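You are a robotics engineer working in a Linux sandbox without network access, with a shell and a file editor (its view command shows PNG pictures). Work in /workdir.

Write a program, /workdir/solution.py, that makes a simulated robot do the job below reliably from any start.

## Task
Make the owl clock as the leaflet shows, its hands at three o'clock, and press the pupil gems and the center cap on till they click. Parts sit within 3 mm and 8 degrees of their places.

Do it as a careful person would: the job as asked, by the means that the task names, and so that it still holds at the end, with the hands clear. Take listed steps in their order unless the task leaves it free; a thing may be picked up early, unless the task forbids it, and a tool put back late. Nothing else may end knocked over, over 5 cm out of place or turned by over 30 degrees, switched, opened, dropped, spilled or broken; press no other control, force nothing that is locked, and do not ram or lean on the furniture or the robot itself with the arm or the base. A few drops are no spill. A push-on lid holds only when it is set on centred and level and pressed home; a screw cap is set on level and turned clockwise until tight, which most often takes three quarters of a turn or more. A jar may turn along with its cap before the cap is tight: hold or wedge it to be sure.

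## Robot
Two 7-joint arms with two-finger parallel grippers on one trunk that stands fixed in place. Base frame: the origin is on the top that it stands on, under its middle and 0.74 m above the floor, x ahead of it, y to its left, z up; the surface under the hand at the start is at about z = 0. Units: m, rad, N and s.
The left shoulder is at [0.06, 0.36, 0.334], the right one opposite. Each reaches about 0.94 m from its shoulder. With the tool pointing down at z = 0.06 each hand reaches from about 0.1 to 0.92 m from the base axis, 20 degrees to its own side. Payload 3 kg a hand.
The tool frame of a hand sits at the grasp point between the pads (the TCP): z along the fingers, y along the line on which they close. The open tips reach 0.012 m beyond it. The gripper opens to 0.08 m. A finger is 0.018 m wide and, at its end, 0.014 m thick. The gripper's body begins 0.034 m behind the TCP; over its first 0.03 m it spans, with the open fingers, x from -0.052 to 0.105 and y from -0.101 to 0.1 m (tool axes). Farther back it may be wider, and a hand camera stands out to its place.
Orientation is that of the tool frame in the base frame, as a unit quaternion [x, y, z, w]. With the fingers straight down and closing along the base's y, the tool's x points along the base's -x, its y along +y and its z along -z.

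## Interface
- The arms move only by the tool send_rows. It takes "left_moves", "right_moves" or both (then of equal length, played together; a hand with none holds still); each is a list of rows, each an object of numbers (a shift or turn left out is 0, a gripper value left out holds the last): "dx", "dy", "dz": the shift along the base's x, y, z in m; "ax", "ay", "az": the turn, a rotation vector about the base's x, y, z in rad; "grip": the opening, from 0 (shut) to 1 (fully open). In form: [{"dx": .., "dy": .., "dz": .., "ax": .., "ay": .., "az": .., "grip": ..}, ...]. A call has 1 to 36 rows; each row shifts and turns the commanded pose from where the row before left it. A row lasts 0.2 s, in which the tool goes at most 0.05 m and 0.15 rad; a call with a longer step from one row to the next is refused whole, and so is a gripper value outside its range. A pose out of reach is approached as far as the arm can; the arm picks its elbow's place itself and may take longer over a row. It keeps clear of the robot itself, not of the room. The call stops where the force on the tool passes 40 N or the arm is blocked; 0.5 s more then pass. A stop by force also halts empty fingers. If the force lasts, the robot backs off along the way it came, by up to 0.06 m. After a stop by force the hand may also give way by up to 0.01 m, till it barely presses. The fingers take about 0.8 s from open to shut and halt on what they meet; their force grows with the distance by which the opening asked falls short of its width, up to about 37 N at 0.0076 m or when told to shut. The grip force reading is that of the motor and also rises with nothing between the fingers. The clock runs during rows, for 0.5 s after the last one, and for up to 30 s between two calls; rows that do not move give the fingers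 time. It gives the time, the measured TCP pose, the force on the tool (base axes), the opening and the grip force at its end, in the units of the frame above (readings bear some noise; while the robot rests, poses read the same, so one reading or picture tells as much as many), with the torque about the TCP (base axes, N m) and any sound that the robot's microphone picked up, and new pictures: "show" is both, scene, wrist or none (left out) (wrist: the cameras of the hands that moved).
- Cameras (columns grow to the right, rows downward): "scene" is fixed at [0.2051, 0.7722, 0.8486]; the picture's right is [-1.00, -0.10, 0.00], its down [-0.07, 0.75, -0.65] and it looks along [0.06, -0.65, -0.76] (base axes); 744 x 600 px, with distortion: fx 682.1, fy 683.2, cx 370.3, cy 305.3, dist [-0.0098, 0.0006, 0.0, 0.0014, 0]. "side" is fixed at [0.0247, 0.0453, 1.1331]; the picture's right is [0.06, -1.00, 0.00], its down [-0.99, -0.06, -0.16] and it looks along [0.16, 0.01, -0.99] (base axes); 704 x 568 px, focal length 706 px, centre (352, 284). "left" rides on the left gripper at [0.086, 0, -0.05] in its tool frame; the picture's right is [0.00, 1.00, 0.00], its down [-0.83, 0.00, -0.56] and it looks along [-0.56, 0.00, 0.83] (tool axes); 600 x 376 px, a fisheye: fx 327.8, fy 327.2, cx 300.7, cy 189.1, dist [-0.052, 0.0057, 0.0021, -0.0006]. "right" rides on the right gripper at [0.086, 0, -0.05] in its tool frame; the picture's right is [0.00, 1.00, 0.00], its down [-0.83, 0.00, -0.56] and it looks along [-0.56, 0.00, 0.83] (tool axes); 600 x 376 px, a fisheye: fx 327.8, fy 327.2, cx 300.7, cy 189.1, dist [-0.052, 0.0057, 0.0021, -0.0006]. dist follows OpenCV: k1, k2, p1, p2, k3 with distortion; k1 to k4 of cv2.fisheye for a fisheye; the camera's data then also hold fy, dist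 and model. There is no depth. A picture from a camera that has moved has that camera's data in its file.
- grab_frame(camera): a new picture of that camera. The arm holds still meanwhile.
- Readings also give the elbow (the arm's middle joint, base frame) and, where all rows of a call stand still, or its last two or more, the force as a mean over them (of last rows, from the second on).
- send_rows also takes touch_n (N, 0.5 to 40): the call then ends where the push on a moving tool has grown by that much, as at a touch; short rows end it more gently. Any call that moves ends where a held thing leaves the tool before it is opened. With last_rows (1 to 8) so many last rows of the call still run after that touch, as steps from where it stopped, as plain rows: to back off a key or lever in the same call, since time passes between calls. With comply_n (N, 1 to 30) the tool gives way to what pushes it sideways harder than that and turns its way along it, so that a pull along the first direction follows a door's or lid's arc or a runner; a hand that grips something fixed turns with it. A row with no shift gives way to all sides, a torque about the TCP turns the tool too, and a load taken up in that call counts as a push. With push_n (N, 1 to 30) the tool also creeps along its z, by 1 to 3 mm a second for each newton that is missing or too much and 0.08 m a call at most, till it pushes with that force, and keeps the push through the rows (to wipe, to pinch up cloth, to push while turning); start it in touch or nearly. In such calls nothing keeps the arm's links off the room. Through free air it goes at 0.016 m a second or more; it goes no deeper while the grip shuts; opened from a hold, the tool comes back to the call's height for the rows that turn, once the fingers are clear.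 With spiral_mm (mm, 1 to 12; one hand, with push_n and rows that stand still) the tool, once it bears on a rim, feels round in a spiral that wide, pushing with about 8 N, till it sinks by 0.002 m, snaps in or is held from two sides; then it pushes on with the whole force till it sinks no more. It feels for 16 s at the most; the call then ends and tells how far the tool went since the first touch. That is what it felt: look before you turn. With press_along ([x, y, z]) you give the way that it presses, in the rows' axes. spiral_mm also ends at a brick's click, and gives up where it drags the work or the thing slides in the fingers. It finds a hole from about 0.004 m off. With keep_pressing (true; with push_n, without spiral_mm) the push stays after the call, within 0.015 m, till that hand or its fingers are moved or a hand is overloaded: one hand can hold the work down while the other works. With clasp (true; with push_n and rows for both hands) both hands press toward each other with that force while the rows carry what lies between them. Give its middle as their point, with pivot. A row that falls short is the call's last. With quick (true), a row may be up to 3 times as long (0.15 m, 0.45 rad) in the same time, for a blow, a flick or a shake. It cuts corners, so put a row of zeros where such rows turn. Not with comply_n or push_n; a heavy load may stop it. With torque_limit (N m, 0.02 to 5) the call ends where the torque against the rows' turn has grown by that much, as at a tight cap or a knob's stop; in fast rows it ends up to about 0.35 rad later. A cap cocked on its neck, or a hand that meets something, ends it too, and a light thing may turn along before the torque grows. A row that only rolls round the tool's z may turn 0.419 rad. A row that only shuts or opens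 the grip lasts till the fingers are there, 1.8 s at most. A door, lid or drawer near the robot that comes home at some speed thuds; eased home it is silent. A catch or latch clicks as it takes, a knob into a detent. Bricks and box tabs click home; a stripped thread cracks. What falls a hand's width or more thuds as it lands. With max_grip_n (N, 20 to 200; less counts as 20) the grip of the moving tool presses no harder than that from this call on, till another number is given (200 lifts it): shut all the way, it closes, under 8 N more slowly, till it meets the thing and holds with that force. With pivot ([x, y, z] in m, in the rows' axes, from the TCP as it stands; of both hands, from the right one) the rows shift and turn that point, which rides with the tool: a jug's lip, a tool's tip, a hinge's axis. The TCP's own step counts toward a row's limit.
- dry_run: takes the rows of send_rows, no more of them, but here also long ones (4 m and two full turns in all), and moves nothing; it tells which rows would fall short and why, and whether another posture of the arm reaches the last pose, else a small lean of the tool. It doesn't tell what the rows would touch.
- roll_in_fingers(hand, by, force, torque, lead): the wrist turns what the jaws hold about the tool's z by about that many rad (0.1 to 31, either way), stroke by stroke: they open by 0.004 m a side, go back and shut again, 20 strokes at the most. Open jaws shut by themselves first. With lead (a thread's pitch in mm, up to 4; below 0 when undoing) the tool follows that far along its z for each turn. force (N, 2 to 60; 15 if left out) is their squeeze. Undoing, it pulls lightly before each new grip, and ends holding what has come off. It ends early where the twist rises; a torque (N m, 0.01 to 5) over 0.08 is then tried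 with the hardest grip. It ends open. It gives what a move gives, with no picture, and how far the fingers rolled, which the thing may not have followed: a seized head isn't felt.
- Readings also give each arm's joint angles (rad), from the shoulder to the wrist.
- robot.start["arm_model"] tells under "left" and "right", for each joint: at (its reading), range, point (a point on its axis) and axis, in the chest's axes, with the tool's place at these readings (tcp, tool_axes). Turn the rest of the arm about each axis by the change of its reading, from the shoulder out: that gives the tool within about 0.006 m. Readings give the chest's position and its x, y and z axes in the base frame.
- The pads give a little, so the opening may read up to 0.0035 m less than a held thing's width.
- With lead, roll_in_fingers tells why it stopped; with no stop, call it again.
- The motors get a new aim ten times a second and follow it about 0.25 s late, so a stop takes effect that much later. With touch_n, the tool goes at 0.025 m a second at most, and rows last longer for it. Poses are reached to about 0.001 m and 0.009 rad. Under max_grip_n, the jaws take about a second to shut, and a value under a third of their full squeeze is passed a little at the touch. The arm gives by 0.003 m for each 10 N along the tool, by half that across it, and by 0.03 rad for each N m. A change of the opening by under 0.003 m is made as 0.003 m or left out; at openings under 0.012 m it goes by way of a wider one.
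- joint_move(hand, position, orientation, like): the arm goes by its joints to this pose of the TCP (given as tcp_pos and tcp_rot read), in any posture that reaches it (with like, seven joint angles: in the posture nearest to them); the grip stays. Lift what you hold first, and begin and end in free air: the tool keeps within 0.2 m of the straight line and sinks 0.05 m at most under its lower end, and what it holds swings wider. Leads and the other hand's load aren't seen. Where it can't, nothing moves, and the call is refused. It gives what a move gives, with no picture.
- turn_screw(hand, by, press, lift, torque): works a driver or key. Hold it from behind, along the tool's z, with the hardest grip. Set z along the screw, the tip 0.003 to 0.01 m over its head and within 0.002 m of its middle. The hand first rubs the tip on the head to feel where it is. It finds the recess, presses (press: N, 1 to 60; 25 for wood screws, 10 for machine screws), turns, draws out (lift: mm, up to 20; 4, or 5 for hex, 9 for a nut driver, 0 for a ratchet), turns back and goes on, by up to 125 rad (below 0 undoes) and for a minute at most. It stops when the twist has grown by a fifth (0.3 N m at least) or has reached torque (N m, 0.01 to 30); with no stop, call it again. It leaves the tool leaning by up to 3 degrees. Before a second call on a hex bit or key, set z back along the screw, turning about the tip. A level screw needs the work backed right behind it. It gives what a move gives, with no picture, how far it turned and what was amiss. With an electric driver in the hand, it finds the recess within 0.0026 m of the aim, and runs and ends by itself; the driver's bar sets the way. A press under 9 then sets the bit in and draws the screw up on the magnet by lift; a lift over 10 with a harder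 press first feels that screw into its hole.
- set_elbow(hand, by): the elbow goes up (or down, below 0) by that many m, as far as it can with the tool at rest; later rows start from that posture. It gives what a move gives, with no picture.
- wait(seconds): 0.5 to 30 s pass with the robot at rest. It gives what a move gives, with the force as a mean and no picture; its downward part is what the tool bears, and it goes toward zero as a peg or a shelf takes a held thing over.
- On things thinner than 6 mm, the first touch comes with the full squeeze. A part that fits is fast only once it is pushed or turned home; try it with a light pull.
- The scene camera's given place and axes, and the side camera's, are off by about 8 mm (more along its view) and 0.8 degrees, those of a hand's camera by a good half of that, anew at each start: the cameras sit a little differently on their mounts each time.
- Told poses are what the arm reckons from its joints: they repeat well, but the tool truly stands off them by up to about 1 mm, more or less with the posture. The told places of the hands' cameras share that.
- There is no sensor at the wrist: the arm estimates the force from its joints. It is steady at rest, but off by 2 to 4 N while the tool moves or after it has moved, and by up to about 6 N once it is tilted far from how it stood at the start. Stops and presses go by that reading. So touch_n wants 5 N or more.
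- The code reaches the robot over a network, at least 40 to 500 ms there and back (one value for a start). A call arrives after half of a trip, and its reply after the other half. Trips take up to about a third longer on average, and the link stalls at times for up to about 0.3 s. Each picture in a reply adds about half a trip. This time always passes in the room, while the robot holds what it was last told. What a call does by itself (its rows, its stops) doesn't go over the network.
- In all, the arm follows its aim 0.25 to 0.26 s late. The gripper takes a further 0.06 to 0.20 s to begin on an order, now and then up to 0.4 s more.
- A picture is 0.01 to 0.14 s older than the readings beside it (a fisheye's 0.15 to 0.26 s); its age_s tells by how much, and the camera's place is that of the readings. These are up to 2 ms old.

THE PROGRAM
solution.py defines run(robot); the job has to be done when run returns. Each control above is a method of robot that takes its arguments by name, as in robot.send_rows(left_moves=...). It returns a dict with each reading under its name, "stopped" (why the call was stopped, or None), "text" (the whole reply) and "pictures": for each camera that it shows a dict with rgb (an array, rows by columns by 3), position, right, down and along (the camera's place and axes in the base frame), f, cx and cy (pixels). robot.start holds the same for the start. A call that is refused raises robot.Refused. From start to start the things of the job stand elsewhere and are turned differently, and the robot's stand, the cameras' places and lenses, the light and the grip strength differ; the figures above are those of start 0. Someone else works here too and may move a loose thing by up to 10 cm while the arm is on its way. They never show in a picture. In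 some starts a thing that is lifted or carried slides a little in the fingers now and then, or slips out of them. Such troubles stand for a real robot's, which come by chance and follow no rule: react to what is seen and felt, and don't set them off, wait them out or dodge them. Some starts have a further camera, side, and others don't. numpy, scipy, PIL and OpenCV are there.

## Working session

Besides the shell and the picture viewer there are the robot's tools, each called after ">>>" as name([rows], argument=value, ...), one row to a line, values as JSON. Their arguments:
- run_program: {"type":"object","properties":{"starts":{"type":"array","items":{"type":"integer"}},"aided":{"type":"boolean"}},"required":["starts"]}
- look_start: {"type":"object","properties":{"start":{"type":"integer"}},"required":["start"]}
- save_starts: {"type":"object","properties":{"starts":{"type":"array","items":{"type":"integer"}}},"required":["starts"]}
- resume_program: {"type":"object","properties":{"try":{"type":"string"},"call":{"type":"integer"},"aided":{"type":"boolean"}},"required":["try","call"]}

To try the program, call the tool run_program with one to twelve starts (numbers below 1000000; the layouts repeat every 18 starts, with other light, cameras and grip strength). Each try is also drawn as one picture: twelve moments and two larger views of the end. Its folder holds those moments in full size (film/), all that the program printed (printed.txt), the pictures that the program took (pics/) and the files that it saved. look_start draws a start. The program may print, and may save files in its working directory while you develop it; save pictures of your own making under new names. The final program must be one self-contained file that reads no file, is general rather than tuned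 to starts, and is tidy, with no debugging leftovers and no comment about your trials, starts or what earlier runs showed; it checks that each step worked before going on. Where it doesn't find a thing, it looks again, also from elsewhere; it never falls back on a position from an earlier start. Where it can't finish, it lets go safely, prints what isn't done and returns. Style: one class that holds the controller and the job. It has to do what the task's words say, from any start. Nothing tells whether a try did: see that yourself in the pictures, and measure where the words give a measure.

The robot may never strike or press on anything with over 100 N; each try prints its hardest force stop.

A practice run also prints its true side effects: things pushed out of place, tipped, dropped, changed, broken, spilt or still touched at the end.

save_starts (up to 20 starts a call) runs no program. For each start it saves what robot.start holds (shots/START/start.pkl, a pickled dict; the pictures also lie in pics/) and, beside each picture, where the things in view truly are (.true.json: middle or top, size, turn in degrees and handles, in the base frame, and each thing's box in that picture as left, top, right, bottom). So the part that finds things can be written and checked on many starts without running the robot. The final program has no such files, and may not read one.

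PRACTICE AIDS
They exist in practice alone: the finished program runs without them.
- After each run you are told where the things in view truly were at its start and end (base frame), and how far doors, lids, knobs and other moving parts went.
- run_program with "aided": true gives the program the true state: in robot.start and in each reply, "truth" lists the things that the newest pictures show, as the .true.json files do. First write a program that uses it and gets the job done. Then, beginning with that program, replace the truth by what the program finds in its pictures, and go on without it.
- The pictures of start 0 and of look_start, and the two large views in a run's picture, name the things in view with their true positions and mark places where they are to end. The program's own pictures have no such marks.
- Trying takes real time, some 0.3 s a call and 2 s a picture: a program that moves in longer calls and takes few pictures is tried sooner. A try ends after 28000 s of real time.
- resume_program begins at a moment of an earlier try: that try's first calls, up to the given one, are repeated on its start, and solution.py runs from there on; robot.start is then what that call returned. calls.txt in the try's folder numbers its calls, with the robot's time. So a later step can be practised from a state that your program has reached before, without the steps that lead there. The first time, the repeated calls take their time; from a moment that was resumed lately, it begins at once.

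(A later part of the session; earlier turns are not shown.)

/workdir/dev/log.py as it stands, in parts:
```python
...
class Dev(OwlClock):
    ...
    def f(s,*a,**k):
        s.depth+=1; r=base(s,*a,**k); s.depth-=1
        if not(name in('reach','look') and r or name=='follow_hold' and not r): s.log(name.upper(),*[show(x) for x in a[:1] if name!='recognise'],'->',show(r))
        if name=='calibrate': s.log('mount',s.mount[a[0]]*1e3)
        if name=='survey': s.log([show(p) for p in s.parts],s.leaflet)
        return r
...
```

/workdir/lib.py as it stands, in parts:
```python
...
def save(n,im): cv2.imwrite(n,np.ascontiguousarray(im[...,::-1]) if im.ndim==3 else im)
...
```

```bash
cd /workdir && sed -n '/^ 565 #337/,/^ 684 /p;/^ 816 #491/,/^ 890 /p' runs/010_start0/log.txt | sed -e 's/  */ /g' | cut -c1-130 | grep -v "grip z"
```

```text
 565 #337 RECOGNISE -> fit s1.00 True
 565 #337 INSPECT yellow eye[408.2 -58.2 9. ] h132 l0 -> True
 565 #337 PLAN yellow eye[408.2 -58.2 9. ] h132 l0 -> way(right True tot0.1 g0.0 w52 at[408. -58. 23.] z[0.0, 0.0, -1.0] yaw117)
 572 #342 fit pick yellow [79] s0.71 n99 [ 0.5 -0. 0. ] [ 0. -0. -0.]
 575 #343 send r True touch=12 z48.5 [-0. 0.3 0.2] [-0.1 -0.1 -0.1] F[-0.3 1.8 0.3] w62.4
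 576 #345 fit pick yellow [79, 80] s0.67 n191 [-0. -0. -0.3] [ 0. -0. 0.]
 579 #346 send r True touch=12 z23.7 [ 0.1 -0.3 0.1] [-0.1 -0.1 -0.1] F[-1. 1.6 1.6] w62.4
 580 #348 fit pick yellow [79, 80, 81] s0.66 n284 [ 0.2 0.1 -0.4] [ 0. -0. -0.]
 580 #348 fit pick yellow [81] s0.64 n94 [0.3 0.2 0. ] [ 0. -0. -0.]
 585 #351 fit pick yellow [82] s0.63 n93 [ 0.5 -0.1 0. ] [ 0. -0. -0.]
 585 #351 fit pick yellow [82] s0.63 n93 [-0.1 -0. 0.1] [-0. -0.1 -0. ]
 589 #353 PICK yellow eye[408.6 -58.8 9.4] h132 l0 -> True
 595 #357 fit follow_hold yellow [83] s0.99 n146 [-0.5 0.3 0.2] [ 0. -0. 0.]
 595 #357 fit insert owl [83] s0.94 n259 [-0.2 0.1 -0. ] [-0. -0.1 0. ]
 598 #360 fit follow_hold yellow [84] s1.00 n147 [-0.4 0.3 0.3] [ 0. -0.1 -0. ]
 598 #360 fit insert owl [83, 84] s0.93 n496 [-0. -0.1 -0.1] [-0. -0.1 -0. ]
 600 #361 send r True touch=12 z72.5 [-0.1 -0.2 -0.2] [ 0.3 -0. 0.2] F[-1.8 1.3 0.7] w49.7
 602 #362 send r True touch=12 z67.6 [ 0.1 -0.3 -0.1] [ 0.3 -0. 0.2] F[-0.9 2.3 0.6] w49.7
 602 #363 REPLY send_rows stopped in row 4 (right hand): the force on the tool changed by as much as was asked; the 
 603 #363 send r False touch=10 z64.6 [ 0.3 -0.6 18.1] [ 0.3 -0. 0.2] F[-0.9 0.1 1.4] w49.7
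 603 #364 REPLY send_rows stopped in row 10 (right hand): it sank and bears again, or is held from two sides; the co 
 607 #364 send r False push_=12 spira=3.5 z48.4 [0. 0. 0.] [0. 0. 0.] F[-0.6 -0.2 1.6] w49.7
 607 #364 INSERT yellow eye -> True
 609 #366 PUT_ON yellow eye -> True
 611 #368 fit seated owl [85] s0.89 n263 [-0.1 0.1 -0.2] [ 0. -0.1 0. ]
 611 #368 fit seated yellow [85] s0.96 n137 [0. 0.2 0.1] [-0. -0. 0.]
 611 #368 SEATED yellow eye[447.6 80.1 34.1] h22 l0 -> True
 611 #368 DO_STEP yellow eye -> True
 623 #375 RECOGNISE -> fit s1.00 True
 623 #375 INSPECT teal eye[428.1 293.9 8.9] h120 l0 -> True
 623 #375 PLAN teal eye[428.1 293.9 8.9] h120 l0 -> way(right True tot0.1 g0.0 w52 at[428. 294. 23.] z[-0.0, 0.0, -1.0] yaw15)
 630 #380 fit pick teal [88] s0.96 n135 [-0.3 0.3 0.2] [ 0. -0. 0.]
 633 #381 send r True touch=12 z48.2 [-0.4 -0.2 0.2] [ 0. -0.2 0. ] F[0.1 2. 0.6] w60.6
 635 #383 fit pick teal [88, 89] s0.94 n269 [ 0.2 -0. 0.1] [-0. -0. 0.]
 637 #384 send r True touch=12 z22.8 [-0.2 0.2 -0.3] [ 0. -0.2 0. ] F[-0.3 1.2 0.5] w60.6
 639 #386 fit pick teal [88, 89, 90] s0.93 n403 [ 0.1 -0. -0.1] [-0. -0. -0.]
 639 #386 fit pick teal [90] s0.92 n135 [ 0. -0.1 -0. ] [-0. -0. -0.]
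 643 #389 fit pick teal [91] s0.87 n128 [ 0. 1.1 -0. ] [-0. 0. -0.]
 643 #389 fit pick teal [91] s0.87 n128 [ 0.1 0. -0.3] [-0. 0. -0.]
 647 #391 PICK teal eye[428.1 294.1 9. ] h120 l0 -> True
 652 #395 fit follow_hold teal [92] s0.82 n120 [0.8 0.1 0.2] [ 0. -0. -0.]
 652 #395 fit insert owl [92] s0.89 n228 [ 0.1 -0.2 -0.1] [ 0.1 -0.1 0. ]
 655 #398 fit follow_hold teal [93] s0.82 n120 [0.4 0.1 0.5] [ 0. -0.1 -0. ]
 655 #398 fit insert owl [92, 93] s0.88 n427 [ 0.1 0.1 -0.2] [ 0.1 -0.1 -0. ]
 657 #399 send r True touch=12 z72.1 [ 0.3 -0.8 0.1] [-0.2 0.1 -0.2] F[-0.2 1.6 0.3] w51.0
 658 #400 send r True touch=12 z66.9 [-0.1 0.6 -0.1] [-0.2 0.1 -0.2] F[-0.8 1. 1.2] w51.0
 658 #401 REPLY send_rows stopped in row 4 (right hand): the force on the tool changed by as much as was asked; the 
 660 #401 send r False touch=10 z63.4 [ 0.5 0.2 17.6] [-0.2 0.1 -0. ] F[-1.5 1.5 0.3] w51.0
 678 #402 send r False push_=12 spira=3.5 z46.2 [0. 0. 0.] [0. 0. 0.] F[-5.1 4.1 6.5] w50.8
 678 #402 INSERT teal eye -> True
 682 #404 PUT_ON teal eye -> True
 683 #406 fit seated owl [94] s0.90 n258 [-0.5 -1.6 -0.3] [ 0.1 -0.1 1.1]
 683 #406 fit seated teal [94] s0.87 n125 [ 0.2 -0.1 0.2] [-0.1 0.1 -0. ]
 683 #406 SEATED teal eye[448.8 13.2 32.4] h69 l0 -> True
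 683 #406 DO_STEP teal eye -> True
 696 #413 RECOGNISE -> fit s0.99 True
 696 #413 INSPECT gem[310.2 226. 8.7] h152 l0 -> True
 696 #413 PLAN gem[310.2 226. 8.7] h152 l0 -> way(right True tot0.1 g0.0 w18 at[310. 226. 23.] z[-0.0, 0.0, -1.0] yaw77)
 703 #418 fit pick dark [97] s0.89 n59 [ 0.9 -0. -0.3] [ 0. 0. -0.]
 706 #419 send r True touch=12 z48.0 [ 0.3 0.2 -0.3] [-0.2 0. 0. ] F[0. 1.4 1.4] w28.9
 707 #421 fit pick dark [97, 98] s0.97 n143 [ 0.1 0.1 -0.6] [-0. 0. 0.]
 710 #422 send r True touch=12 z23.7 [0.3 0.1 0.1] [-0.2 0. 0. ] F[-0.8 1.1 -0.3] w28.9
 712 #424 fit pick dark [97, 98, 99] s0.95 n231 [-0. -0. -0.5] [0. 0. 0.]
 712 #424 fit pick dark [99] s0.93 n87 [ 0.1 -0.1 0. ] [0. 0. 0.]
 715 #427 fit pick dark [100] s1.00 n51 [ 0. -0.2 0. ] [-0. 0. 0.]
 715 #427 fit pick dark [100] s1.00 n51 [ 0.2 0. -0.1] [-0. 0.8 0. ]
 719 #429 PICK gem[309.9 225.1 9.2] h152 l0 -> True
 724 #433 fit follow_hold dark [101] s0.50 n27 [ 3.5 -0.1 -2.1] [-0. -0.7 0. ]
 724 #433 fit insert owl [101] s0.91 n235 [ 0.2 0.2 -0.2] [-0. -0.1 -0. ]
 728 #436 fit follow_hold dark [102] s0.96 n51 [ 0.6 0.2 -0. ] [0. 0. 0.]
 728 #436 fit insert owl [101, 102] s0.93 n445 [ 0.1 -0. -0.2] [-0. -0.1 -0. ]
 730 #437 send r True touch=12 z72.0 [ 0.2 -0. -0.9] [ 0.1 -0. -0.1] F[-0.4 2.5 0.2] w17.3
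 731 #438 send r True touch=12 z68.0 [ 0.4 -0.1 0.1] [ 0.1 -0. -0.1] F[-0.3 2.3 0.1] w17.3
 731 #439 REPLY send_rows stopped in row 5 (right hand): the force on the tool changed by as much as was asked; the 
 732 #439 send r False touch=10 z65.0 [ 0.5 -0. 9.3] [ 0.1 -0. -0.1] F[-1.6 1.2 -1.2] w17.3
 732 #440 REPLY send_rows stopped in row 10 (right hand): it sank and bears again, or is held from two sides; the co snap
 736 #440 send r False push_=12 spira=3.5 z58.5 [0. 0. 0.] [0. 0. 0.] F[-1. 1. 1.3] w17.2
 736 #440 INSERT gem -> True
 738 #442 PUT_ON gem -> True
 740 #444 fit seated owl [103] s0.91 n237 [-0. 0. -0.3] [-0. -0.1 0. ]
 740 #444 fit seated dark [103] s0.80 n56 [-0.2 -0.1 0. ] [-0. 0. -0.]
 740 #444 SEATED gem[446.8 80.6 43.9] h91 l1 -> True
 740 #444 DO_STEP gem -> True
 754 #453 RECOGNISE -> fit s1.00 True
 754 #453 INSPECT gem[289.1 263.1 8.6] h129 l0 -> True
 754 #453 PLAN gem[289.1 263.1 8.6] h129 l0 -> way(right True tot0.2 g0.0 w18 at[289. 263. 23.] z[-0.0, 0.0, -1.0] yaw-141)
 766 #458 fit pick dark [106] s0.94 n62 [ 0.9 0.2 -0.3] [0. 0. 0.]
 769 #459 send r True touch=12 z48.6 [-0.6 0.2 0.3] [ 0.1 0.1 -0.1] F[-0.9 -0.4 -0.3] w29.3
 770 #461 fit pick dark [106, 107] s0.98 n143 [ 0.2 0.1 -0.5] [0. 0. 0.]
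 773 #462 send r True touch=12 z23.5 [-0.7 0.1 0. ] [ 0.1 0.1 -0.1] F[-0.1 -0.1 -0.4] w29.3
 774 #464 fit pick dark [106, 107, 108] s0.99 n236 [ 0. 0.1 -0.6] [ 0. 0. -0.]
 774 #464 fit pick dark [108] s1.00 n93 [-0. 0.3 -0. ] [ 0. 0. -0.]
 778 #467 fit pick dark [109] s0.96 n49 [-0. -0. 0.] [ 0. 0. -0.]
 778 #467 fit pick dark [109] s0.98 n49 [ 0.4 -0. -0.4] [ 0. 0.1 -0. ]
 781 #469 PICK gem[290.2 263.4 9.1] h129 l0 -> True
 789 #473 fit follow_hold dark [110] s1.00 n51 [-1.2 0.1 0.3] [ 0. 0.3 -0. ]
 789 #473 fit insert owl [110] s0.94 n313 [-0.1 -0.1 -0.3] [-0. -0.1 -0.1]
 793 #476 fit follow_hold dark [111] s0.98 n50 [-1.5 0.1 0. ] [ 0. 0.5 -0. ]
 793 #476 FOLLOW_HOLD pic111 -> True
 793 #476 fit insert owl [110, 111] s0.93 n631 [ 0. 0. -0.2] [-0. -0.1 0. ]
 795 #477 send r True touch=12 z72.5 [ 0.2 -0.2 -0.1] [-0.1 -0.1 -0.1] F[-1.5 0.6 0.8] w17.3
 796 #478 send r True touch=12 z68.0 [ 0.4 -0.2 0.4] [-0.1 -0.1 -0.1] F[0.5 0.2 0.9] w17.3
 796 #479 REPLY send_rows stopped in row 5 (right hand): the force on the tool changed by as much as was asked; the 
 798 #479 send r False touch=10 z64.0 [0.8 0.1 8.6] [-0.1 -0.1 -0.1] F[-1.1 -1. -0.1] w17.3
 798 #480 REPLY send_rows stopped in row 10 (right hand): it sank and bears again, or is held from two sides; the co snap
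 801 #480 send r False push_=12 spira=3.5 z57.3 [0. 0. 0.] [0. 0. 0.] F[0.2 1.2 2.3] w17.2
 801 #480 INSERT gem -> True
 803 #482 PUT_ON gem -> True
 805 #484 fit seated owl [112] s0.93 n326 [ 0.1 0. -0.2] [-0. -0.1 -0.1]
 805 #484 fit seated dark [112] s0.81 n57 [-0.1 0. -0.4] [-0. 0.1 0. ]
 805 #484 SEATED gem[447.7 12.9 43. ] h-67 l1 -> True
 805 #484 DO_STEP gem -> True
 816 #491 RECOGNISE -> fit s0.99 True
 816 #491 RECOGNISE -> fit s0.99 True
 816 #491 fit keep_track owl [114] s0.94 n293 [ 0.3 0.3 -0.7] [0. 0.1 0.1]
 816 #491 fit keep_track owl [114] s0.94 n293 [ 0.3 0.3 -0.7] [0. 0.1 0.1]
 816 #491 INSPECT hour hand[198.4 -60.1 8.6] h83 l0 -> True
 816 #491 INSPECT hour hand[198.4 -60.1 8.6] h83 l0 -> True
 816 #491 PLAN hour hand[198.4 -60.1 8.6] h83 l0 -> way(left True tot0.1 g0.0 w18 at[198. -60. 23.] z[0.0, 0.0, -1.0] yaw113)
 816 #491 PLAN hour hand[198.4 -60.1 8.6] h83 l0 -> way(left True tot0.1 g0.0 w18 at[198. -60. 23.] z[0.0, 0.0, -1.0] yaw113)
 832 #498 fit pick red [115] s0.99 n109 [ 0.2 0.1 -0. ] [ 0. -0. -0.]
 832 #498 fit pick red [115] s0.99 n109 [ 0.2 0.1 -0. ] [ 0. -0. -0.]
 835 #499 send l True touch=12 z47.6 [ 0.5 -0. -0.4] [-0.2 -0. 0.1] F[ 2.4 -0.5 0.2] w28.3
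 835 #499 send l True touch=12 z47.6 [ 0.5 -0. -0.4] [-0.2 -0. 0.1] F[ 2.4 -0.5 0.2] w28.3
 836 #501 fit pick red [115, 116] s0.98 n229 [-0.1 -0.1 0.1] [ 0. -0. -0.2]
 836 #501 fit pick red [115, 116] s0.98 n229 [-0.1 -0.1 0.1] [ 0. -0. -0.2]
 839 #502 send l True touch=12 z23.0 [-0.5 -0.3 0.1] [-0.2 -0. -0.1] F[1.6 1.4 0.3] w28.3
 839 #502 send l True touch=12 z23.0 [-0.5 -0.3 0.1] [-0.2 -0. -0.1] F[1.6 1.4 0.3] w28.3
 840 #504 fit pick red [115, 116, 117] s0.92 n326 [-0. 0. -0.1] [ 0.1 -0.1 -0.3]
 840 #504 fit pick red [115, 116, 117] s0.92 n326 [-0. 0. -0.1] [ 0.1 -0.1 -0.3]
 840 #504 fit pick red [117] s0.84 n103 [-0.3 0. -0. ] [ 0.1 -0.1 -0.3]
 840 #504 fit pick red [117] s0.84 n103 [-0.3 0. -0. ] [ 0.1 -0.1 -0.3]
 844 #507 fit pick red [118] s0.74 n50 [-0.6 0.1 -0. ] [-0. -0.1 -1.5]
 844 #507 fit pick red [118] s0.74 n50 [-0.6 0.1 -0. ] [-0. -0.1 -1.5]
 844 #507 fit pick red [118] s0.72 n49 [ 0.3 0. -0.4] [-0. -0.4 -0. ]
 844 #507 fit pick red [118] s0.72 n49 [ 0.3 0. -0.4] [-0. -0.4 -0. ]
 848 #509 PICK hour hand[198.3 -60.2 8.7] h83 l0 -> True
 848 #509 PICK hour hand[198.3 -60.2 8.7] h83 l0 -> True
 855 #513 fit follow_hold red [119] s0.81 n57 [1.6 0.2 0.1] [0.2 0.8 0. ]
 855 #513 fit follow_hold red [119] s0.81 n57 [1.6 0.2 0.1] [0.2 0.8 0. ]
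 855 #513 FOLLOW_HOLD pic119 -> True
 855 #513 FOLLOW_HOLD pic119 -> True
 855 #513 fit insert owl [119] s0.94 n418 [-0.2 -0.9 -0.1] [-0. 0.1 0.1]
 855 #513 fit insert owl [119] s0.94 n418 [-0.2 -0.9 -0.1] [-0. 0.1 0.1]
 859 #516 fit follow_hold red [120] s0.86 n59 [-0.6 0.2 -0. ] [ 0.2 0.1 -0. ]
 859 #516 fit follow_hold red [120] s0.86 n59 [-0.6 0.2 -0. ] [ 0.2 0.1 -0. ]
 859 #516 fit insert owl [119, 120] s0.95 n811 [ 0.1 -0.1 -0.1] [-0. 0.1 0. ]
 859 #516 fit insert owl [119, 120] s0.95 n811 [ 0.1 -0.1 -0.1] [-0. 0.1 0. ]
 861 #517 send l True touch=12 z83.7 [0.6 0.1 0.3] [ 0.2 -0. -0.2] F[ 2.1 1.4 -0.6] w16.0
 861 #517 send l True touch=12 z83.7 [0.6 0.1 0.3] [ 0.2 -0. -0.2] F[ 2.1 1.4 -0.6] w16.0
 862 #518 send l True touch=12 z78.0 [-0.5 0.1 -0.4] [ 0.2 -0. -0.2] F[ 2.8 -0.2 0.5] w16.0
 862 #518 send l True touch=12 z78.0 [-0.5 0.1 -0.4] [ 0.2 -0. -0.2] F[ 2.8 -0.2 0.5] w16.0
 862 #519 REPLY send_rows stopped in row 11 (left hand): the force on the tool changed by as much as was asked; the 
 862 #519 REPLY send_rows stopped in row 11 (left hand): the force on the tool changed by as much as was asked; the 
 865 #519 send l False touch=10 z49.0 [0.1 0.1 1.3] [ 0.2 -0. -0.2] F[ 1. -0.1 0.7] w16.0
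 865 #519 send l False touch=10 z49.0 [0.1 0.1 1.3] [ 0.2 -0. -0.2] F[ 1. -0.1 0.7] w16.0
 865 #519 INSERT hour hand -> True
 865 #519 INSERT hour hand -> True
 868 #521 PUT_ON hour hand -> True
 868 #521 PUT_ON hour hand -> True
 869 #523 fit seated owl [121] s0.93 n368 [ 0.1 -0.1 -0.1] [-0. 0. 0.1]
 869 #523 fit seated owl [121] s0.93 n368 [ 0.1 -0.1 -0.1] [-0. 0. 0.1]
 869 #523 fit seated red [121] s0.79 n87 [0.3 0.1 0.1] [-0.4 0. 6.3]
 869 #523 fit seated red [121] s0.79 n87 [0.3 0.1 0.1] [-0.4 0. 6.3]
 869 #523 SEATED hour hand[338.6 45.1 34.6] h-89 l0 -> False
 869 #523 SEATED hour hand[338.6 45.1 34.6] h-89 l0 -> False
 877 #527 fit seated owl [122] s0.96 n331 [-0.4 -0. 0.2] [ 0. -0.1 -0. ]
 877 #527 fit seated owl [122] s0.96 n331 [-0.4 -0. 0.2] [ 0. -0.1 -0. ]
 877 #527 fit seated red [122] s0.87 n87 [ 0. -0.2 -0.6] [-0.2 0.2 6.5]
 877 #527 fit seated red [122] s0.87 n87 [ 0. -0.2 -0.6] [-0.2 0.2 6.5]
 877 #527 SEATED hour hand[338.6 45.1 34.6] h-89 l0 -> False
 877 #527 SEATED hour hand[338.6 45.1 34.6] h-89 l0 -> False
 888 #533 FORGET hour hand[338.6 45.1 34.6] h-89 l0 -> None
 888 #533 FORGET hour hand[338.6 45.1 34.6] h-89 l0 -> None
 888 #533 INSPECT hour hand[338.6 45.1 34.6] h-89 l0 -> False
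 888 #533 INSPECT hour hand[338.6 45.1 34.6] h-89 l0 -> False
 893 #536 fit keep_track owl [125] s0.91 n353 [ 0.2 0.2 -0.1] [-0. -0.1 0. ]
 893 #536 fit keep_track owl [125] s0.91 n353 [ 0.2 0.2 -0.1] [-0. -0.1 0. ]
 897 #539 fit keep_track owl [126] s0.90 n294 [ 0.2 -0.2 -0.2] [ 0. -0. 0.]
 897 #539 fit keep_track owl [126] s0.90 n294 [ 0.2 -0.2 -0.2] [ 0. -0. 0.]
 902 #542 fit keep_track owl [127] s0.79 n180 [ 1.2 -0.5 -0.9] [ 0. -0. -0.]
 902 #542 fit keep_track owl [127] s0.79 n180 [ 1.2 -0.5 -0.9] [ 0. -0. -0.]
 908 #545 fit keep_track owl [128] s0.92 n337 [-2.4 1.2 -0.1] [-0. -0. 0.]
 908 #545 fit keep_track owl [128] s0.92 n337 [-2.4 1.2 -0.1] [-0. -0. 0.]
 940 #561 fit keep_track owl [132] s0.91 n366 [ 1.1 0. -0.3] [-0. -0. -0.2]
 940 #561 fit keep_track owl [132] s0.91 n366 [ 1.1 0. -0.3] [-0. -0. -0.2]
 945 #564 fit keep_track owl [133] s0.91 n392 [-0.1 0.3 -0. ] [-0. -0. 0.]
 945 #564 fit keep_track owl [133] s0.91 n392 [-0.1 0.3 -0. ] [-0. -0. 0.]
 958 #571 fit keep_track owl [135] s0.63 n194 [-0.3 0.1 -0.2] [ 0. -0. 0.]
 958 #571 fit keep_track owl [135] s0.63 n194 [-0.3 0.1 -0.2] [ 0. -0. 0.]
 985 #584 SEARCH hour hand -> None
 985 #584 SEARCH hour hand -> None
 985 #584 DO_STEP hour hand -> False
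 985 #584 DO_STEP hour hand -> False
 990 #587 fit seated owl [139] s0.88 n357 [-0.2 -1.1 -0.1] [-0.1 -0.1 0.2]
 990 #587 fit seated owl [139] s0.88 n357 [-0.2 -1.1 -0.1] [-0.1 -0.1 0.2]
 990 #587 fit seated purple [139] s0.88 n133 [ 0. -0. -0.5] [-0.4 -0.3 0.9]
 990 #587 fit seated purple [139] s0.88 n133 [ 0. -0. -0.5] [-0.4 -0.3 0.9]
 990 #587 SEATED wing[353.5 -30.4 33.6] h3 l0 -> True
 990 #587 SEATED wing[353.5 -30.4 33.6] h3 l0 -> True
 990 #587 fit seated owl [139] s0.87 n356 [ 0. -0. -0.1] [-0.1 -0.1 0. ]
 990 #587 fit seated owl [139] s0.87 n356 [ 0. -0. -0.1] [-0.1 -0.1 0. ]
 990 #587 fit seated pink [139] s0.95 n115 [ 0. 0. -0.5] [-0.2 0.2 0.2]
 990 #587 fit seated pink [139] s0.95 n115 [ 0. 0. -0.5] [-0.2 0.2 0.2]
 990 #587 SEATED foot[264.2 73.2 33.4] h1 l0 -> True
 990 #587 SEATED foot[264.2 73.2 33.4] h1 l0 -> True
 990 #587 fit seated owl [139] s0.87 n356 [-0. 0. -0.1] [-0.1 -0.1 0. ]
 990 #587 fit seated owl [139] s0.87 n356 [-0. 0. -0.1] [-0.1 -0.1 0. ]
 990 #587 fit seated pink [139] s0.91 n106 [-0.1 0. -0.6] [-0.3 0.1 -0.3]
 990 #587 fit seated pink [139] s0.91 n106 [-0.1 0. -0.6] [-0.3 0.1 -0.3]
 990 #587 SEATED foot[265.5 13.2 33.4] h1 l0 -> True
 990 #587 SEATED foot[265.5 13.2 33.4] h1 l0 -> True
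 990 #587 fit seated owl [139] s0.87 n357 [-0. 0. -0.1] [-0.1 -0.1 -0. ]
 990 #587 fit seated owl [139] s0.87 n357 [-0. 0. -0.1] [-0.1 -0.1 -0. ]
 990 #587 fit seated orange [139] s0.99 n118 [-0.2 -0.1 -0.3] [-0.5 -0.6 0.1]
 990 #587 fit seated orange [139] s0.99 n118 [-0.2 -0.1 -0.3] [-0.5 -0.6 0.1]
 990 #587 SEATED beak[410.5 46.3 33.6] h1 l0 -> True
 990 #587 SEATED beak[410.5 46.3 33.6] h1 l0 -> True
 990 #587 fit seated owl [139] s0.87 n357 [-0. -0. -0.1] [-0.1 -0.1 0. ]
 990 #587 fit seated owl [139] s0.87 n357 [-0. -0. -0.1] [-0.1 -0.1 0. ]
 990 #587 fit seated yellow [139] s1.00 n6 [0. 0. 0.6] [-0. 0. 0.]
 990 #587 fit seated yellow [139] s1.00 n6 [0. 0. 0.6] [-0. 0. 0.]
 990 #587 SEATED yellow eye[446.3 81.1 33.7] h1 l0 -> True
 990 #587 SEATED yellow eye[446.3 81.1 33.7] h1 l0 -> True
 990 #587 fit seated owl [139] s0.87 n355 [ 0. -0. -0.1] [-0.1 -0.1 -0. ]
 990 #587 fit seated owl [139] s0.87 n355 [ 0. -0. -0.1] [-0.1 -0.1 -0. ]
 990 #587 fit seated teal [139] s1.00 n103 [ 0.2 -0.1 0.5] [-0. -0. 0.]
 990 #587 fit seated teal [139] s1.00 n103 [ 0.2 -0.1 0.5] [-0. -0. 0.]
 990 #587 SEATED teal eye[447.8 13.1 33.7] h1 l0 -> True
 990 #587 SEATED teal eye[447.8 13.1 33.7] h1 l0 -> True
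 990 #587 fit seated owl [139] s0.87 n356 [-0. 0. -0.1] [-0.1 -0.1 0. ]
 990 #587 fit seated owl [139] s0.87 n356 [-0. 0. -0.1] [-0.1 -0.1 0. ]
 990 #587 fit seated dark [139] s1.00 n53 [-0.2 0.1 0.6] [ 0. 0. -0.]
 990 #587 fit seated dark [139] s1.00 n53 [-0.2 0.1 0.6] [ 0. 0. -0.]
 990 #587 SEATED gem[447.8 13.1 42.7] h1 l0 -> True
 990 #587 SEATED gem[447.8 13.1 42.7] h1 l0 -> True
 990 #587 fit seated owl [139] s0.88 n357 [ 0. 0. -0.1] [-0.1 -0.1 0. ]
 990 #587 fit seated owl [139] s0.88 n357 [ 0. 0. -0.1] [-0.1 -0.1 0. ]
 990 #587 fit seated dark [139] s0.00 n0 [0. 0. 0.] [0. 0. 0.]
 990 #587 fit seated dark [139] s0.00 n0 [0. 0. 0.] [0. 0. 0.]
 990 #587 SEATED gem[446.3 81.1 42.7] h1 l0 -> False
 990 #587 SEATED gem[446.3 81.1 42.7] h1 l0 -> False
 990 #587 fit seated owl [139] s0.88 n358 [-0. -0. -0.1] [-0.1 -0.1 0. ]
 990 #587 fit seated owl [139] s0.88 n358 [-0. -0. -0.1] [-0.1 -0.1 0. ]
 990 #587 fit seated purple [139] s0.56 n19 [-0. -0.1 -0.8] [ 0.2 -0.1 0.2]
 990 #587 fit seated purple [139] s0.56 n19 [-0. -0.1 -0.8] [ 0.2 -0.1 0.2]
 990 #587 SEATED wing[350.3 120.5 33.5] h-1 l0 -> False
 990 #587 SEATED wing[350.3 120.5 33.5] h-1 l0 -> False
 996 #590 fit seated owl [140] s0.88 n334 [ 0.8 -0.2 -0.1] [-0.1 -0.1 0. ]
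 996 #590 fit seated owl [140] s0.88 n334 [ 0.8 -0.2 -0.1] [-0.1 -0.1 0. ]
 996 #590 fit seated dark [140] s0.94 n46 [-0.1 0. 0.1] [ 0. 0. -0.]
 996 #590 fit seated dark [140] s0.94 n46 [-0.1 0. 0.1] [ 0. 0. -0.]
 996 #590 SEATED gem[447.1 81. 42.7] h1 l0 -> True
 996 #590 SEATED gem[447.1 81. 42.7] h1 l0 -> True
 996 #590 fit seated owl [140] s0.88 n332 [-0. -0. -0.2] [-0. -0.1 0. ]
 996 #590 fit seated owl [140] s0.88 n332 [-0. -0. -0.2] [-0. -0.1 0. ]
 996 #590 fit seated purple [140] s0.92 n85 [ 0.2 -0.2 0.7] [ 0.2 0.1 -0.1]
 996 #590 fit seated purple [140] s0.92 n85 [ 0.2 -0.2 0.7] [ 0.2 0.1 -0.1]
 996 #590 SEATED wing[351. 120.3 33.4] h-1 l0 -> True
 996 #590 SEATED wing[351. 120.3 33.4] h-1 l0 -> True
 996 #590 UNFINISHED -> ..
 996 #590 UNFINISHED -> ..
```

```bash
cd /workdir && ls runs/010_start3/pics | grep png | tail -8; python3 - <<'EOF'
import glob,numpy as np,cv2
from PIL import Image
F=sorted(glob.glob('/workdir/runs/010_start3/pics/*.png')); n=len(F); print(n)
F=[f for f in F if not f.split('/')[-1].startswith('000')]
ims=[(255*(np.array(Image.open(F[i]).convert('RGB'))/255)**0.7).astype(np.uint8) for i in (113,114,116,126,127,130)]
Image.fromarray(np.vstack([np.hstack(ims[i:i+2]) for i in (0,2,4)])).save('/tmp/v/b.png')
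EOF
```

```text
581_left.png
584_left.png
591_left.png
594_left.png
597_left.png
601_left.png
604_left.png
610_right.png
136
```

View /tmp/v/b.png

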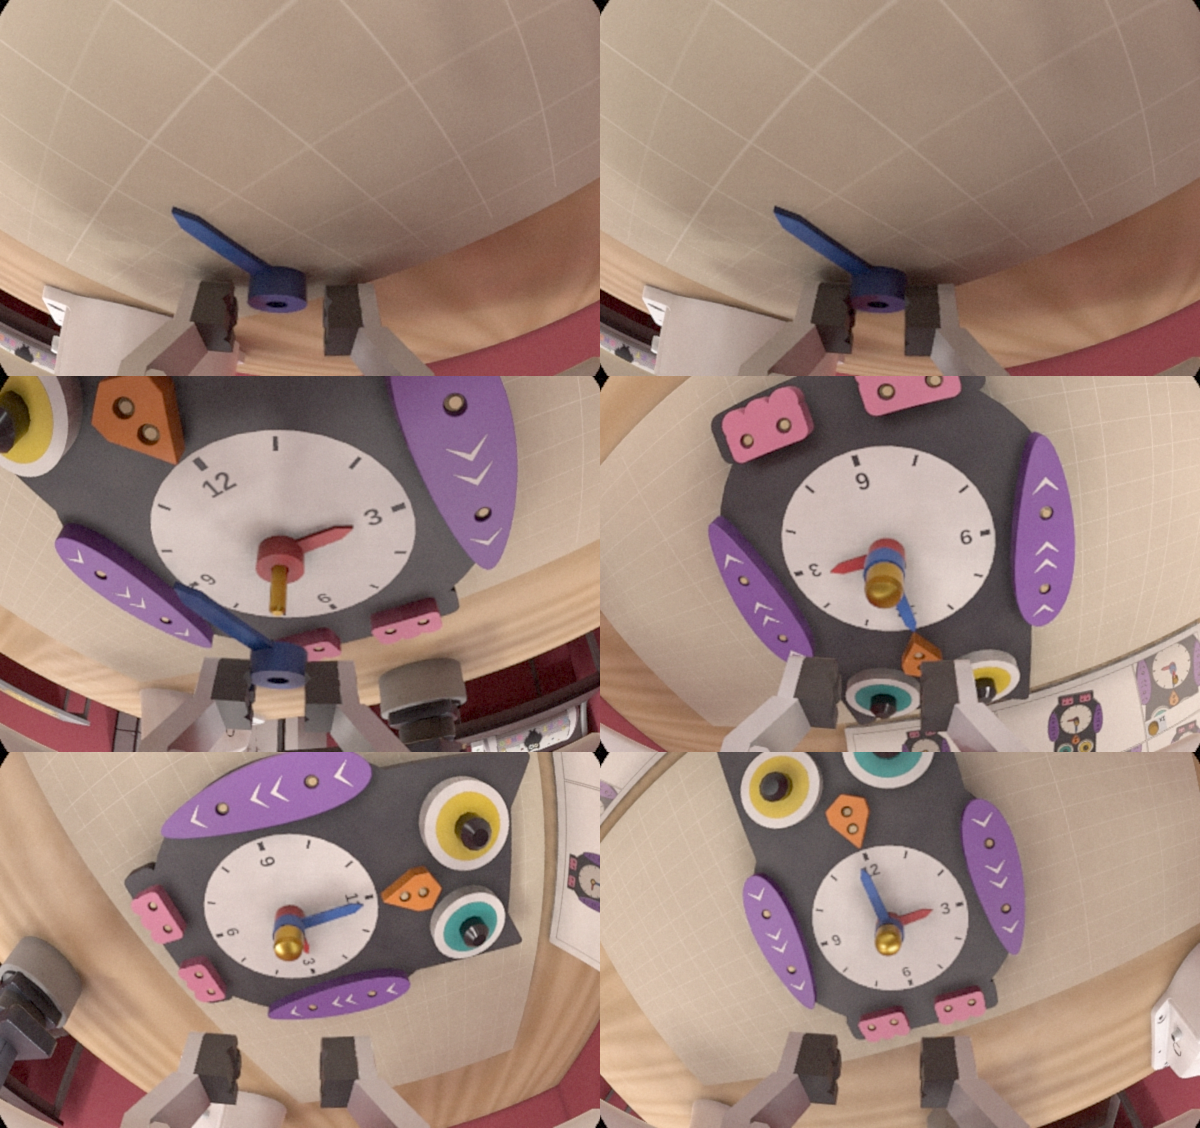

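```bash
cd /workdir && cat build.sh && wc -l src/*.py && cat src/10_head.py src/30_class.py src/40_geom.py src/45_shape.py
```

```text
#!/bin/bash
# usage: build.sh [dev.py]  -> solution.py
cd /workdir; cat src/[0-8]*.py > /tmp/core.py
if [ -n "$1" ]; then cat /tmp/core.py "$@" > solution.py; else cat /tmp/core.py src/9*.py > solution.py; fi
   60 src/10_head.py
   25 src/30_class.py
   38 src/40_geom.py
  107 src/45_shape.py
  136 src/50_arm.py
  111 src/60_move.py
  160 src/70_see.py
  179 src/75_find.py
  147 src/80_plan.py
  129 src/82_look.py
  225 src/85_job.py
    4 src/99_run.py
 1321 total
"""Builds the owl clock of the leaflet, part by part, with two arms and their hand cameras."""
from collections import namedtuple
from types import SimpleNamespace as Record

import cv2
import numpy as np
from scipy.optimize import least_squares
from scipy.sparse.csgraph import shortest_path
from scipy.spatial.transform import Rotation

MM = 0.001
UP = np.array([0.0, 0.0, 1.0])
HANDS = ("left", "right")

# The robot: tool axes with the fingers down, and the hand camera in the tool frame.
DOWN = np.diag([-1.0, 1.0, -1.0])
LENS = np.array([0.086, 0.0, -0.05])
GAZE = np.array([-0.562, 0.0, 0.827])
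MOUNT_SLACK = np.array([3 * MM, 3 * MM, 6 * MM, 0.01, 0.01, 0.01])
FULL_OPENING = 0.08
TIP, PAD = 12.3 * MM, 8.5 * MM
TIP_GAP, JAW_GAP, SQUEEZE, WALL = 2 * MM, 5 * MM, 1.2 * MM, 9 * MM
PRESS_FORCE = 28
TRAVEL_HEIGHT = 0.115
HEADINGS, PITCHES = np.arange(16) * np.pi / 8, (-0.3, -0.15, 0, 0.15, 0.3, 0.5, 0.7)

# The room: where the leaflet, the front wall and its shelf begin, and the right wall's distance from the owl.
LEAFLET_FOOT = 0.495
ROOM_DEPTH = 0.68
SHELF_FRONT, SHELF_BOTTOM = 0.37, 0.66
WALL_DISTANCE = 0.71
LEAFLET_WIDTH, LEAFLET_SLOPE = 0.42, 1.37
BOARD_TOP, DIAL_TOP = 0.009, 0.034
BOARD_COLOUR = np.array([1.088, 1.02, 0.9], np.float32)

# How far a thing's pose may be off, along and about x, y and z: if it lies flat, if it may lie any way,
# and (in the tool's axes) if it has slid between the fingers.
FLAT = np.array([5 * MM, 5 * MM, 0.7 * MM, 0.003, 0.003, 0.2])
ANY_WAY = np.array([5 * MM, 5 * MM, 5 * MM, 0.2, 0.2, 0.2])
SLIDE = np.array([3 * MM, 0.2 * MM, 3 * MM, 0.01, 0.1, 0.01])

# Colours, in a plane of log RGB that leaves out brightness: hue and its spread in degrees, least and full strength.
CHROMA = np.array([[0.816, 0.0], [-0.408, 0.707], [-0.408, -0.707]], np.float32)
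COLOURS = {"purple": (-75, 22, 0.12, 0.35), "pink": (-22, 15, 0.12, 0.3), "orange": (33, 9, 0.55, 0.85),
           "yellow": (53, 9, 0.4, 0.8), "teal": (179, 18, 0.15, 0.4), "red": (-2, 10, 0.3, 0.55),
           "blue": (-141, 18, 0.12, 0.4), "gold": (42, 15, 0.5, 0.75)}

# The leaflet's steps, in order: the part, its place on the owl in mm (from the dial's middle, x toward the head,
# y to the left, z up), its turn in degrees, the top of its pegs, and whether it is pressed till it clicks.
PLATE = -0.4
Step = namedtuple("Step", "name place turn peg click", defaults=(0, 8.3, False))
STEPS = (
    Step("wing", (13.9, 75.45, PLATE), -2), Step("wing", (13.9, -75.45, PLATE), 2),
    Step("foot", (-73.2, 30, PLATE)), Step("foot", (-73.2, -30, PLATE)),
    Step("beak", (72.5, 0, PLATE)),
    Step("yellow eye", (109.1, 34, PLATE), peg=17.3), Step("teal eye", (109.1, -34, PLATE), peg=17.3),
    Step("gem", (109.1, 34, PLATE + 9), peg=17.3, click=True), Step("gem", (109.1, -34, PLATE + 9), peg=17.3, click=True),
    Step("hour hand", (0, 0, 0.8), -90, 28), Step("minute hand", (0, 0, 9.8), 0, 28),
    Step("cap", (0, 0, 18.8), peg=28, click=True),
)


class OwlClock:
    """Moves the arms, reads the pictures and does the job."""

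    def __init__(self, robot):
        self.robot = robot
        self.state = robot.start
        self.random = np.random.default_rng(0)
        self.arms = {hand: self.arm_model(hand) for hand in HANDS}
        self.aim = {hand: self.tool(hand) for hand in HANDS}
        self.mount = {hand: np.zeros(6) for hand in HANDS}
        self.active = None
        self.owl = None
        self.leaflet = (-1.0, 1.0)
        self.wall = -0.53
        self.gains = {hand: np.ones(3, np.float32) for hand in HANDS}
        self.body = self.owl_shape()
        self.kinds = self.part_shapes()
        self.board = None
        self.parts = []
        self.held = None
        self.clicked = False
        self.failures = []
        self.doubted = []

    # ------------------------------------------------------------------ poses

    @staticmethod
    def pose(place=(0, 0, 0), axes=np.eye(3)):
        """The 4 x 4 pose with this origin and these axes."""
        pose = np.eye(4)
        pose[:3, :3], pose[:3, 3] = axes, place
        return pose

    @staticmethod
    def turn(x=0.0, y=0.0, z=0.0):
        return Rotation.from_rotvec([x, y, z]).as_matrix()

    @staticmethod
    def placed(pose, points):
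        return np.asarray(points) @ pose[:3, :3].T + pose[:3, 3]

    @staticmethod
    def heading(pose):
        return np.arctan2(pose[1, 0], pose[0, 0])

    @staticmethod
    def lean(pose):
        return np.arccos(np.clip(pose[2, 2], -1, 1))

    def moved(self, pose, shift, turn=(0, 0, 0)):
        """The pose shifted along, and turned on the spot about, the base's axes."""
        return self.pose(pose[:3, 3] + shift, self.turn(*turn) @ pose[:3, :3])

    def laid(self, pose, level):
        """The pose brought to a level, and to lie flat."""
        return self.pose([*pose[:2, 3], level], self.turn(z=self.heading(pose)))

    @staticmethod
    def offset(start, end):
        """The shift and the turn, in base axes, that lead from one pose to another."""
        return np.r_[end[:3, 3] - start[:3, 3], Rotation.from_matrix(end[:3, :3] @ start[:3, :3].T).as_rotvec()]

    # ------------------------------------------------------------------ shapes, built of convex solids

    @staticmethod
    def circle(radius, x=0.0, y=0.0, count=40):
        angle = np.arange(count) * 2 * np.pi / count
        return np.c_[np.cos(angle), np.sin(angle)] * radius + [x, y]

    @staticmethod
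    def box(x0, x1, y0, y1):
        return np.array([[x0, y0], [x1, y0], [x1, y1], [x0, y1]], float)

    @staticmethod
    def solid(outline, *levels):
        """The corners, in metres, of an outline given in millimetres at these heights."""
        return np.vstack([np.c_[outline, np.full(len(outline), level)] for level in levels]) * MM

    @staticmethod
    def cloud(solids):
        """Points along the edges of these solids."""
        return np.vstack([np.linspace(corners, np.roll(corners, 1, 0), 1 + 70 // len(corners), False).reshape(-1, 3)
                          for corners in solids])

    @staticmethod
    def lattice(*values):
        """Every combination of these values, one in a row."""
        return np.stack(np.meshgrid(*values, indexing="ij"), -1).reshape(-1, len(values))

    def plan_view(self, solids, pose, cell, corner, shape):
        """The cells of a grid (rows along x, columns along y) that these solids cover."""
        mask = np.zeros(shape, np.uint8)
        for solid in solids:
            cells = (self.placed(pose, solid)[:, 1::-1] - corner[::-1]) / cell
            cv2.fillConvexPoly(mask, cv2.convexHull(np.round(8 * cells).astype(np.int32)), 1, shift=3)
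        return mask

    def fingers(self, opening):
        """Both fingers in the tool frame, each as a tip and a shank."""
        gap = opening / 2 / MM
        tip = np.vstack([self.solid(self.box(-9, 9, gap, gap + 12), 10), self.solid(self.box(-10, 10, gap, gap + 18), -10)])
        shank = np.vstack([self.solid(self.box(-10, 10, gap + 3, gap + 18), -10), self.solid(self.box(-11, 11, gap + 3, gap + 27), -45)])
        return [solid * [1, side, 1] for solid in (tip, shank) for side in (1, -1)]

    def owl_shape(self):
        """The body as layers of (look, solids), about the dial's middle, with x toward the head."""
        circle, box, solid = self.circle, self.box, self.solid

        def peg(x, y, height):
            return np.vstack([solid(circle(2.9, x, y, 16), PLATE, height - 1.5), solid(circle(1.4, x, y, 16), height)])

        ear = np.vstack([[[143, 38], [120, 71]], circle(3, 157.4, 68.7, 12)])
        branch = np.vstack([circle(6, x, y, 16) for x in (-84.9, -71) for y in (53.9, -53.9)])
        plate = [circle([95.4, 91.8], 10, 0, 72), [[60, 70], [143, 71.5], [143, -71.5], [60, -70]], ear, ear * [1, -1], branch]
        ticks = [solid(box(45.1, 49.9, -half, half), 0) @ self.turn(z=hour * np.pi / 6)
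                 for hour, half in enumerate([1.25, 0.75, 0.75] * 4)]
        pegs = [peg(78, 0, 8.3), peg(67, 0, 8.3)] + [
            peg(x, side * y, height) for side in (1, -1)
            for x, y, height in ((109.1, 34, 17.3), (35.9, 74.7, 8.3), (-8.1, 76.2, 8.3), (-73.2, 39, 8.3), (-73.2, 21, 8.3))]
        return [("dark", [solid(outline, PLATE - 9, PLATE) for outline in plate]), ("light", [solid(circle(52.1, count=72), 0)]),
                ("dark", ticks), ("light", pegs), ("dark", [solid(circle(5.9), 0, 0.8), peg(0, 0, 28)])]

    def part_shapes(self):
        """The kinds of part, each about the middle of its holes at its underside, as it lies on the owl.

        A grip is a pair of opposite places on the part's side, in millimetres; a rough one only serves to move it about,
        as does the one across its faces.
        """
        circle, solid = self.circle, self.solid

        def kind(look, solids, holes, grips, face=None, round=False, rough=()):
            model = [(look, face or solids)] + [("dark", [solid(circle(3.35, *at, 24), 9) for at in holes])] * bool(holes)
            cloud = self.cloud(face or solids)
            plan = self.plan_view(face or solids, np.eye(4), MM, (-0.06, -0.06), (120, 120))
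            middle = np.r_[(np.argwhere(plan).mean(0) - 60) * MM, cloud[:, 2].mean()]
            walls = [[np.linspace([*place, 0.5], [*place, 8.5], 10) for place in grip] for grip in (*grips, *rough)]
            walls += [[np.linspace([0, -4, level], [0, 4, level], 10) for level in (0, 9)]] * bool(holes)
            return Record(look=look, solids=solids, model=model, cloud=cloud, skin=self.cloud(solids), middle=middle,
                          area=plan.sum() * MM ** 2, walls=np.array(walls) * MM, true_grips=len(grips), round=round)

        def across(radius):
            return [(place, -place) for place in circle(radius, count=24)[:12]]

        def clock_hand(look, root, tip):
            blade = [[5, root], [tip - 6, 3], [tip, 0], [tip - 6, -3], [5, -root]]
            return kind(look, [solid(circle(9), 0, 9), solid(blade, 0, 1.6)], [(0, 0)], across(9))

        def eye(look):
            return kind(look, [solid(circle(26), 0, 9)], [(0, 0)], across(26), [solid(circle(20), 9)], round=True)

        cos, sin = circle(1, count=64).T
        wing = np.c_[53.85 * cos - 4, sin * (15.8 + 4.7 * cos)]
        foot = [np.vstack([circle(4, x, y, 16) for x in (4, -5) for y in (14, -14)])] + [circle(6.3, -8.9, y, 24) for y in (-11.8, 0, 11.8)]
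        askew = [((-3.6 + x, y), (-3.6 - x, -y)) for x, side in ((14, 5), (13, 13), (7, 18)) for y in (side, -side)]
        beak = [[16.25, 0], [9.5, 11.75], [1.6, 11.75], [-18.15, 0], [1.6, -11.75], [9.5, -11.75]]
        gem = np.vstack([solid(circle(radius), level) for radius, level in ((8.8, 0), (9.2, 8.7), (5, 13.1))])
        cap = np.vstack([solid(circle(radius), level) for radius, level in ((7.8, 0), (7.8, 8.8), (7, 12.2), (4.8, 13.5), (2, 14.4))])
        return {
            "wing": kind("purple", [solid(wing, 0, 9)], [(22, 0), (-22, 0)], [((8, 16.45), (8, -16.45))]),
            "foot": kind("pink", [solid(outline, 0, 9) for outline in foot], [(0, 9), (0, -9)],
                         [((8, 0), (-15.2, 0)), ((-3, 18), (-3, -18))], rough=askew),
            "beak": kind("orange", [solid(beak, 0, 9)], [(5.5, 0), (-5.5, 0)],
                         [((5.5, 11.75), (5.5, -11.75))], rough=[((9.5, 11.75), (-3, -9)), ((9.5, -11.75), (-3, 9))]),
            "yellow eye": eye("yellow"), "teal eye": eye("teal"),
            "hour hand": clock_hand("red", 3.7, 30), "minute hand": clock_hand("blue", 3.2, 44),
            "cap": kind("gold", [cap], [], across(8), round=True),
            "gem": kind("dark", [gem], [], across(9.2), round=True),
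        }
```

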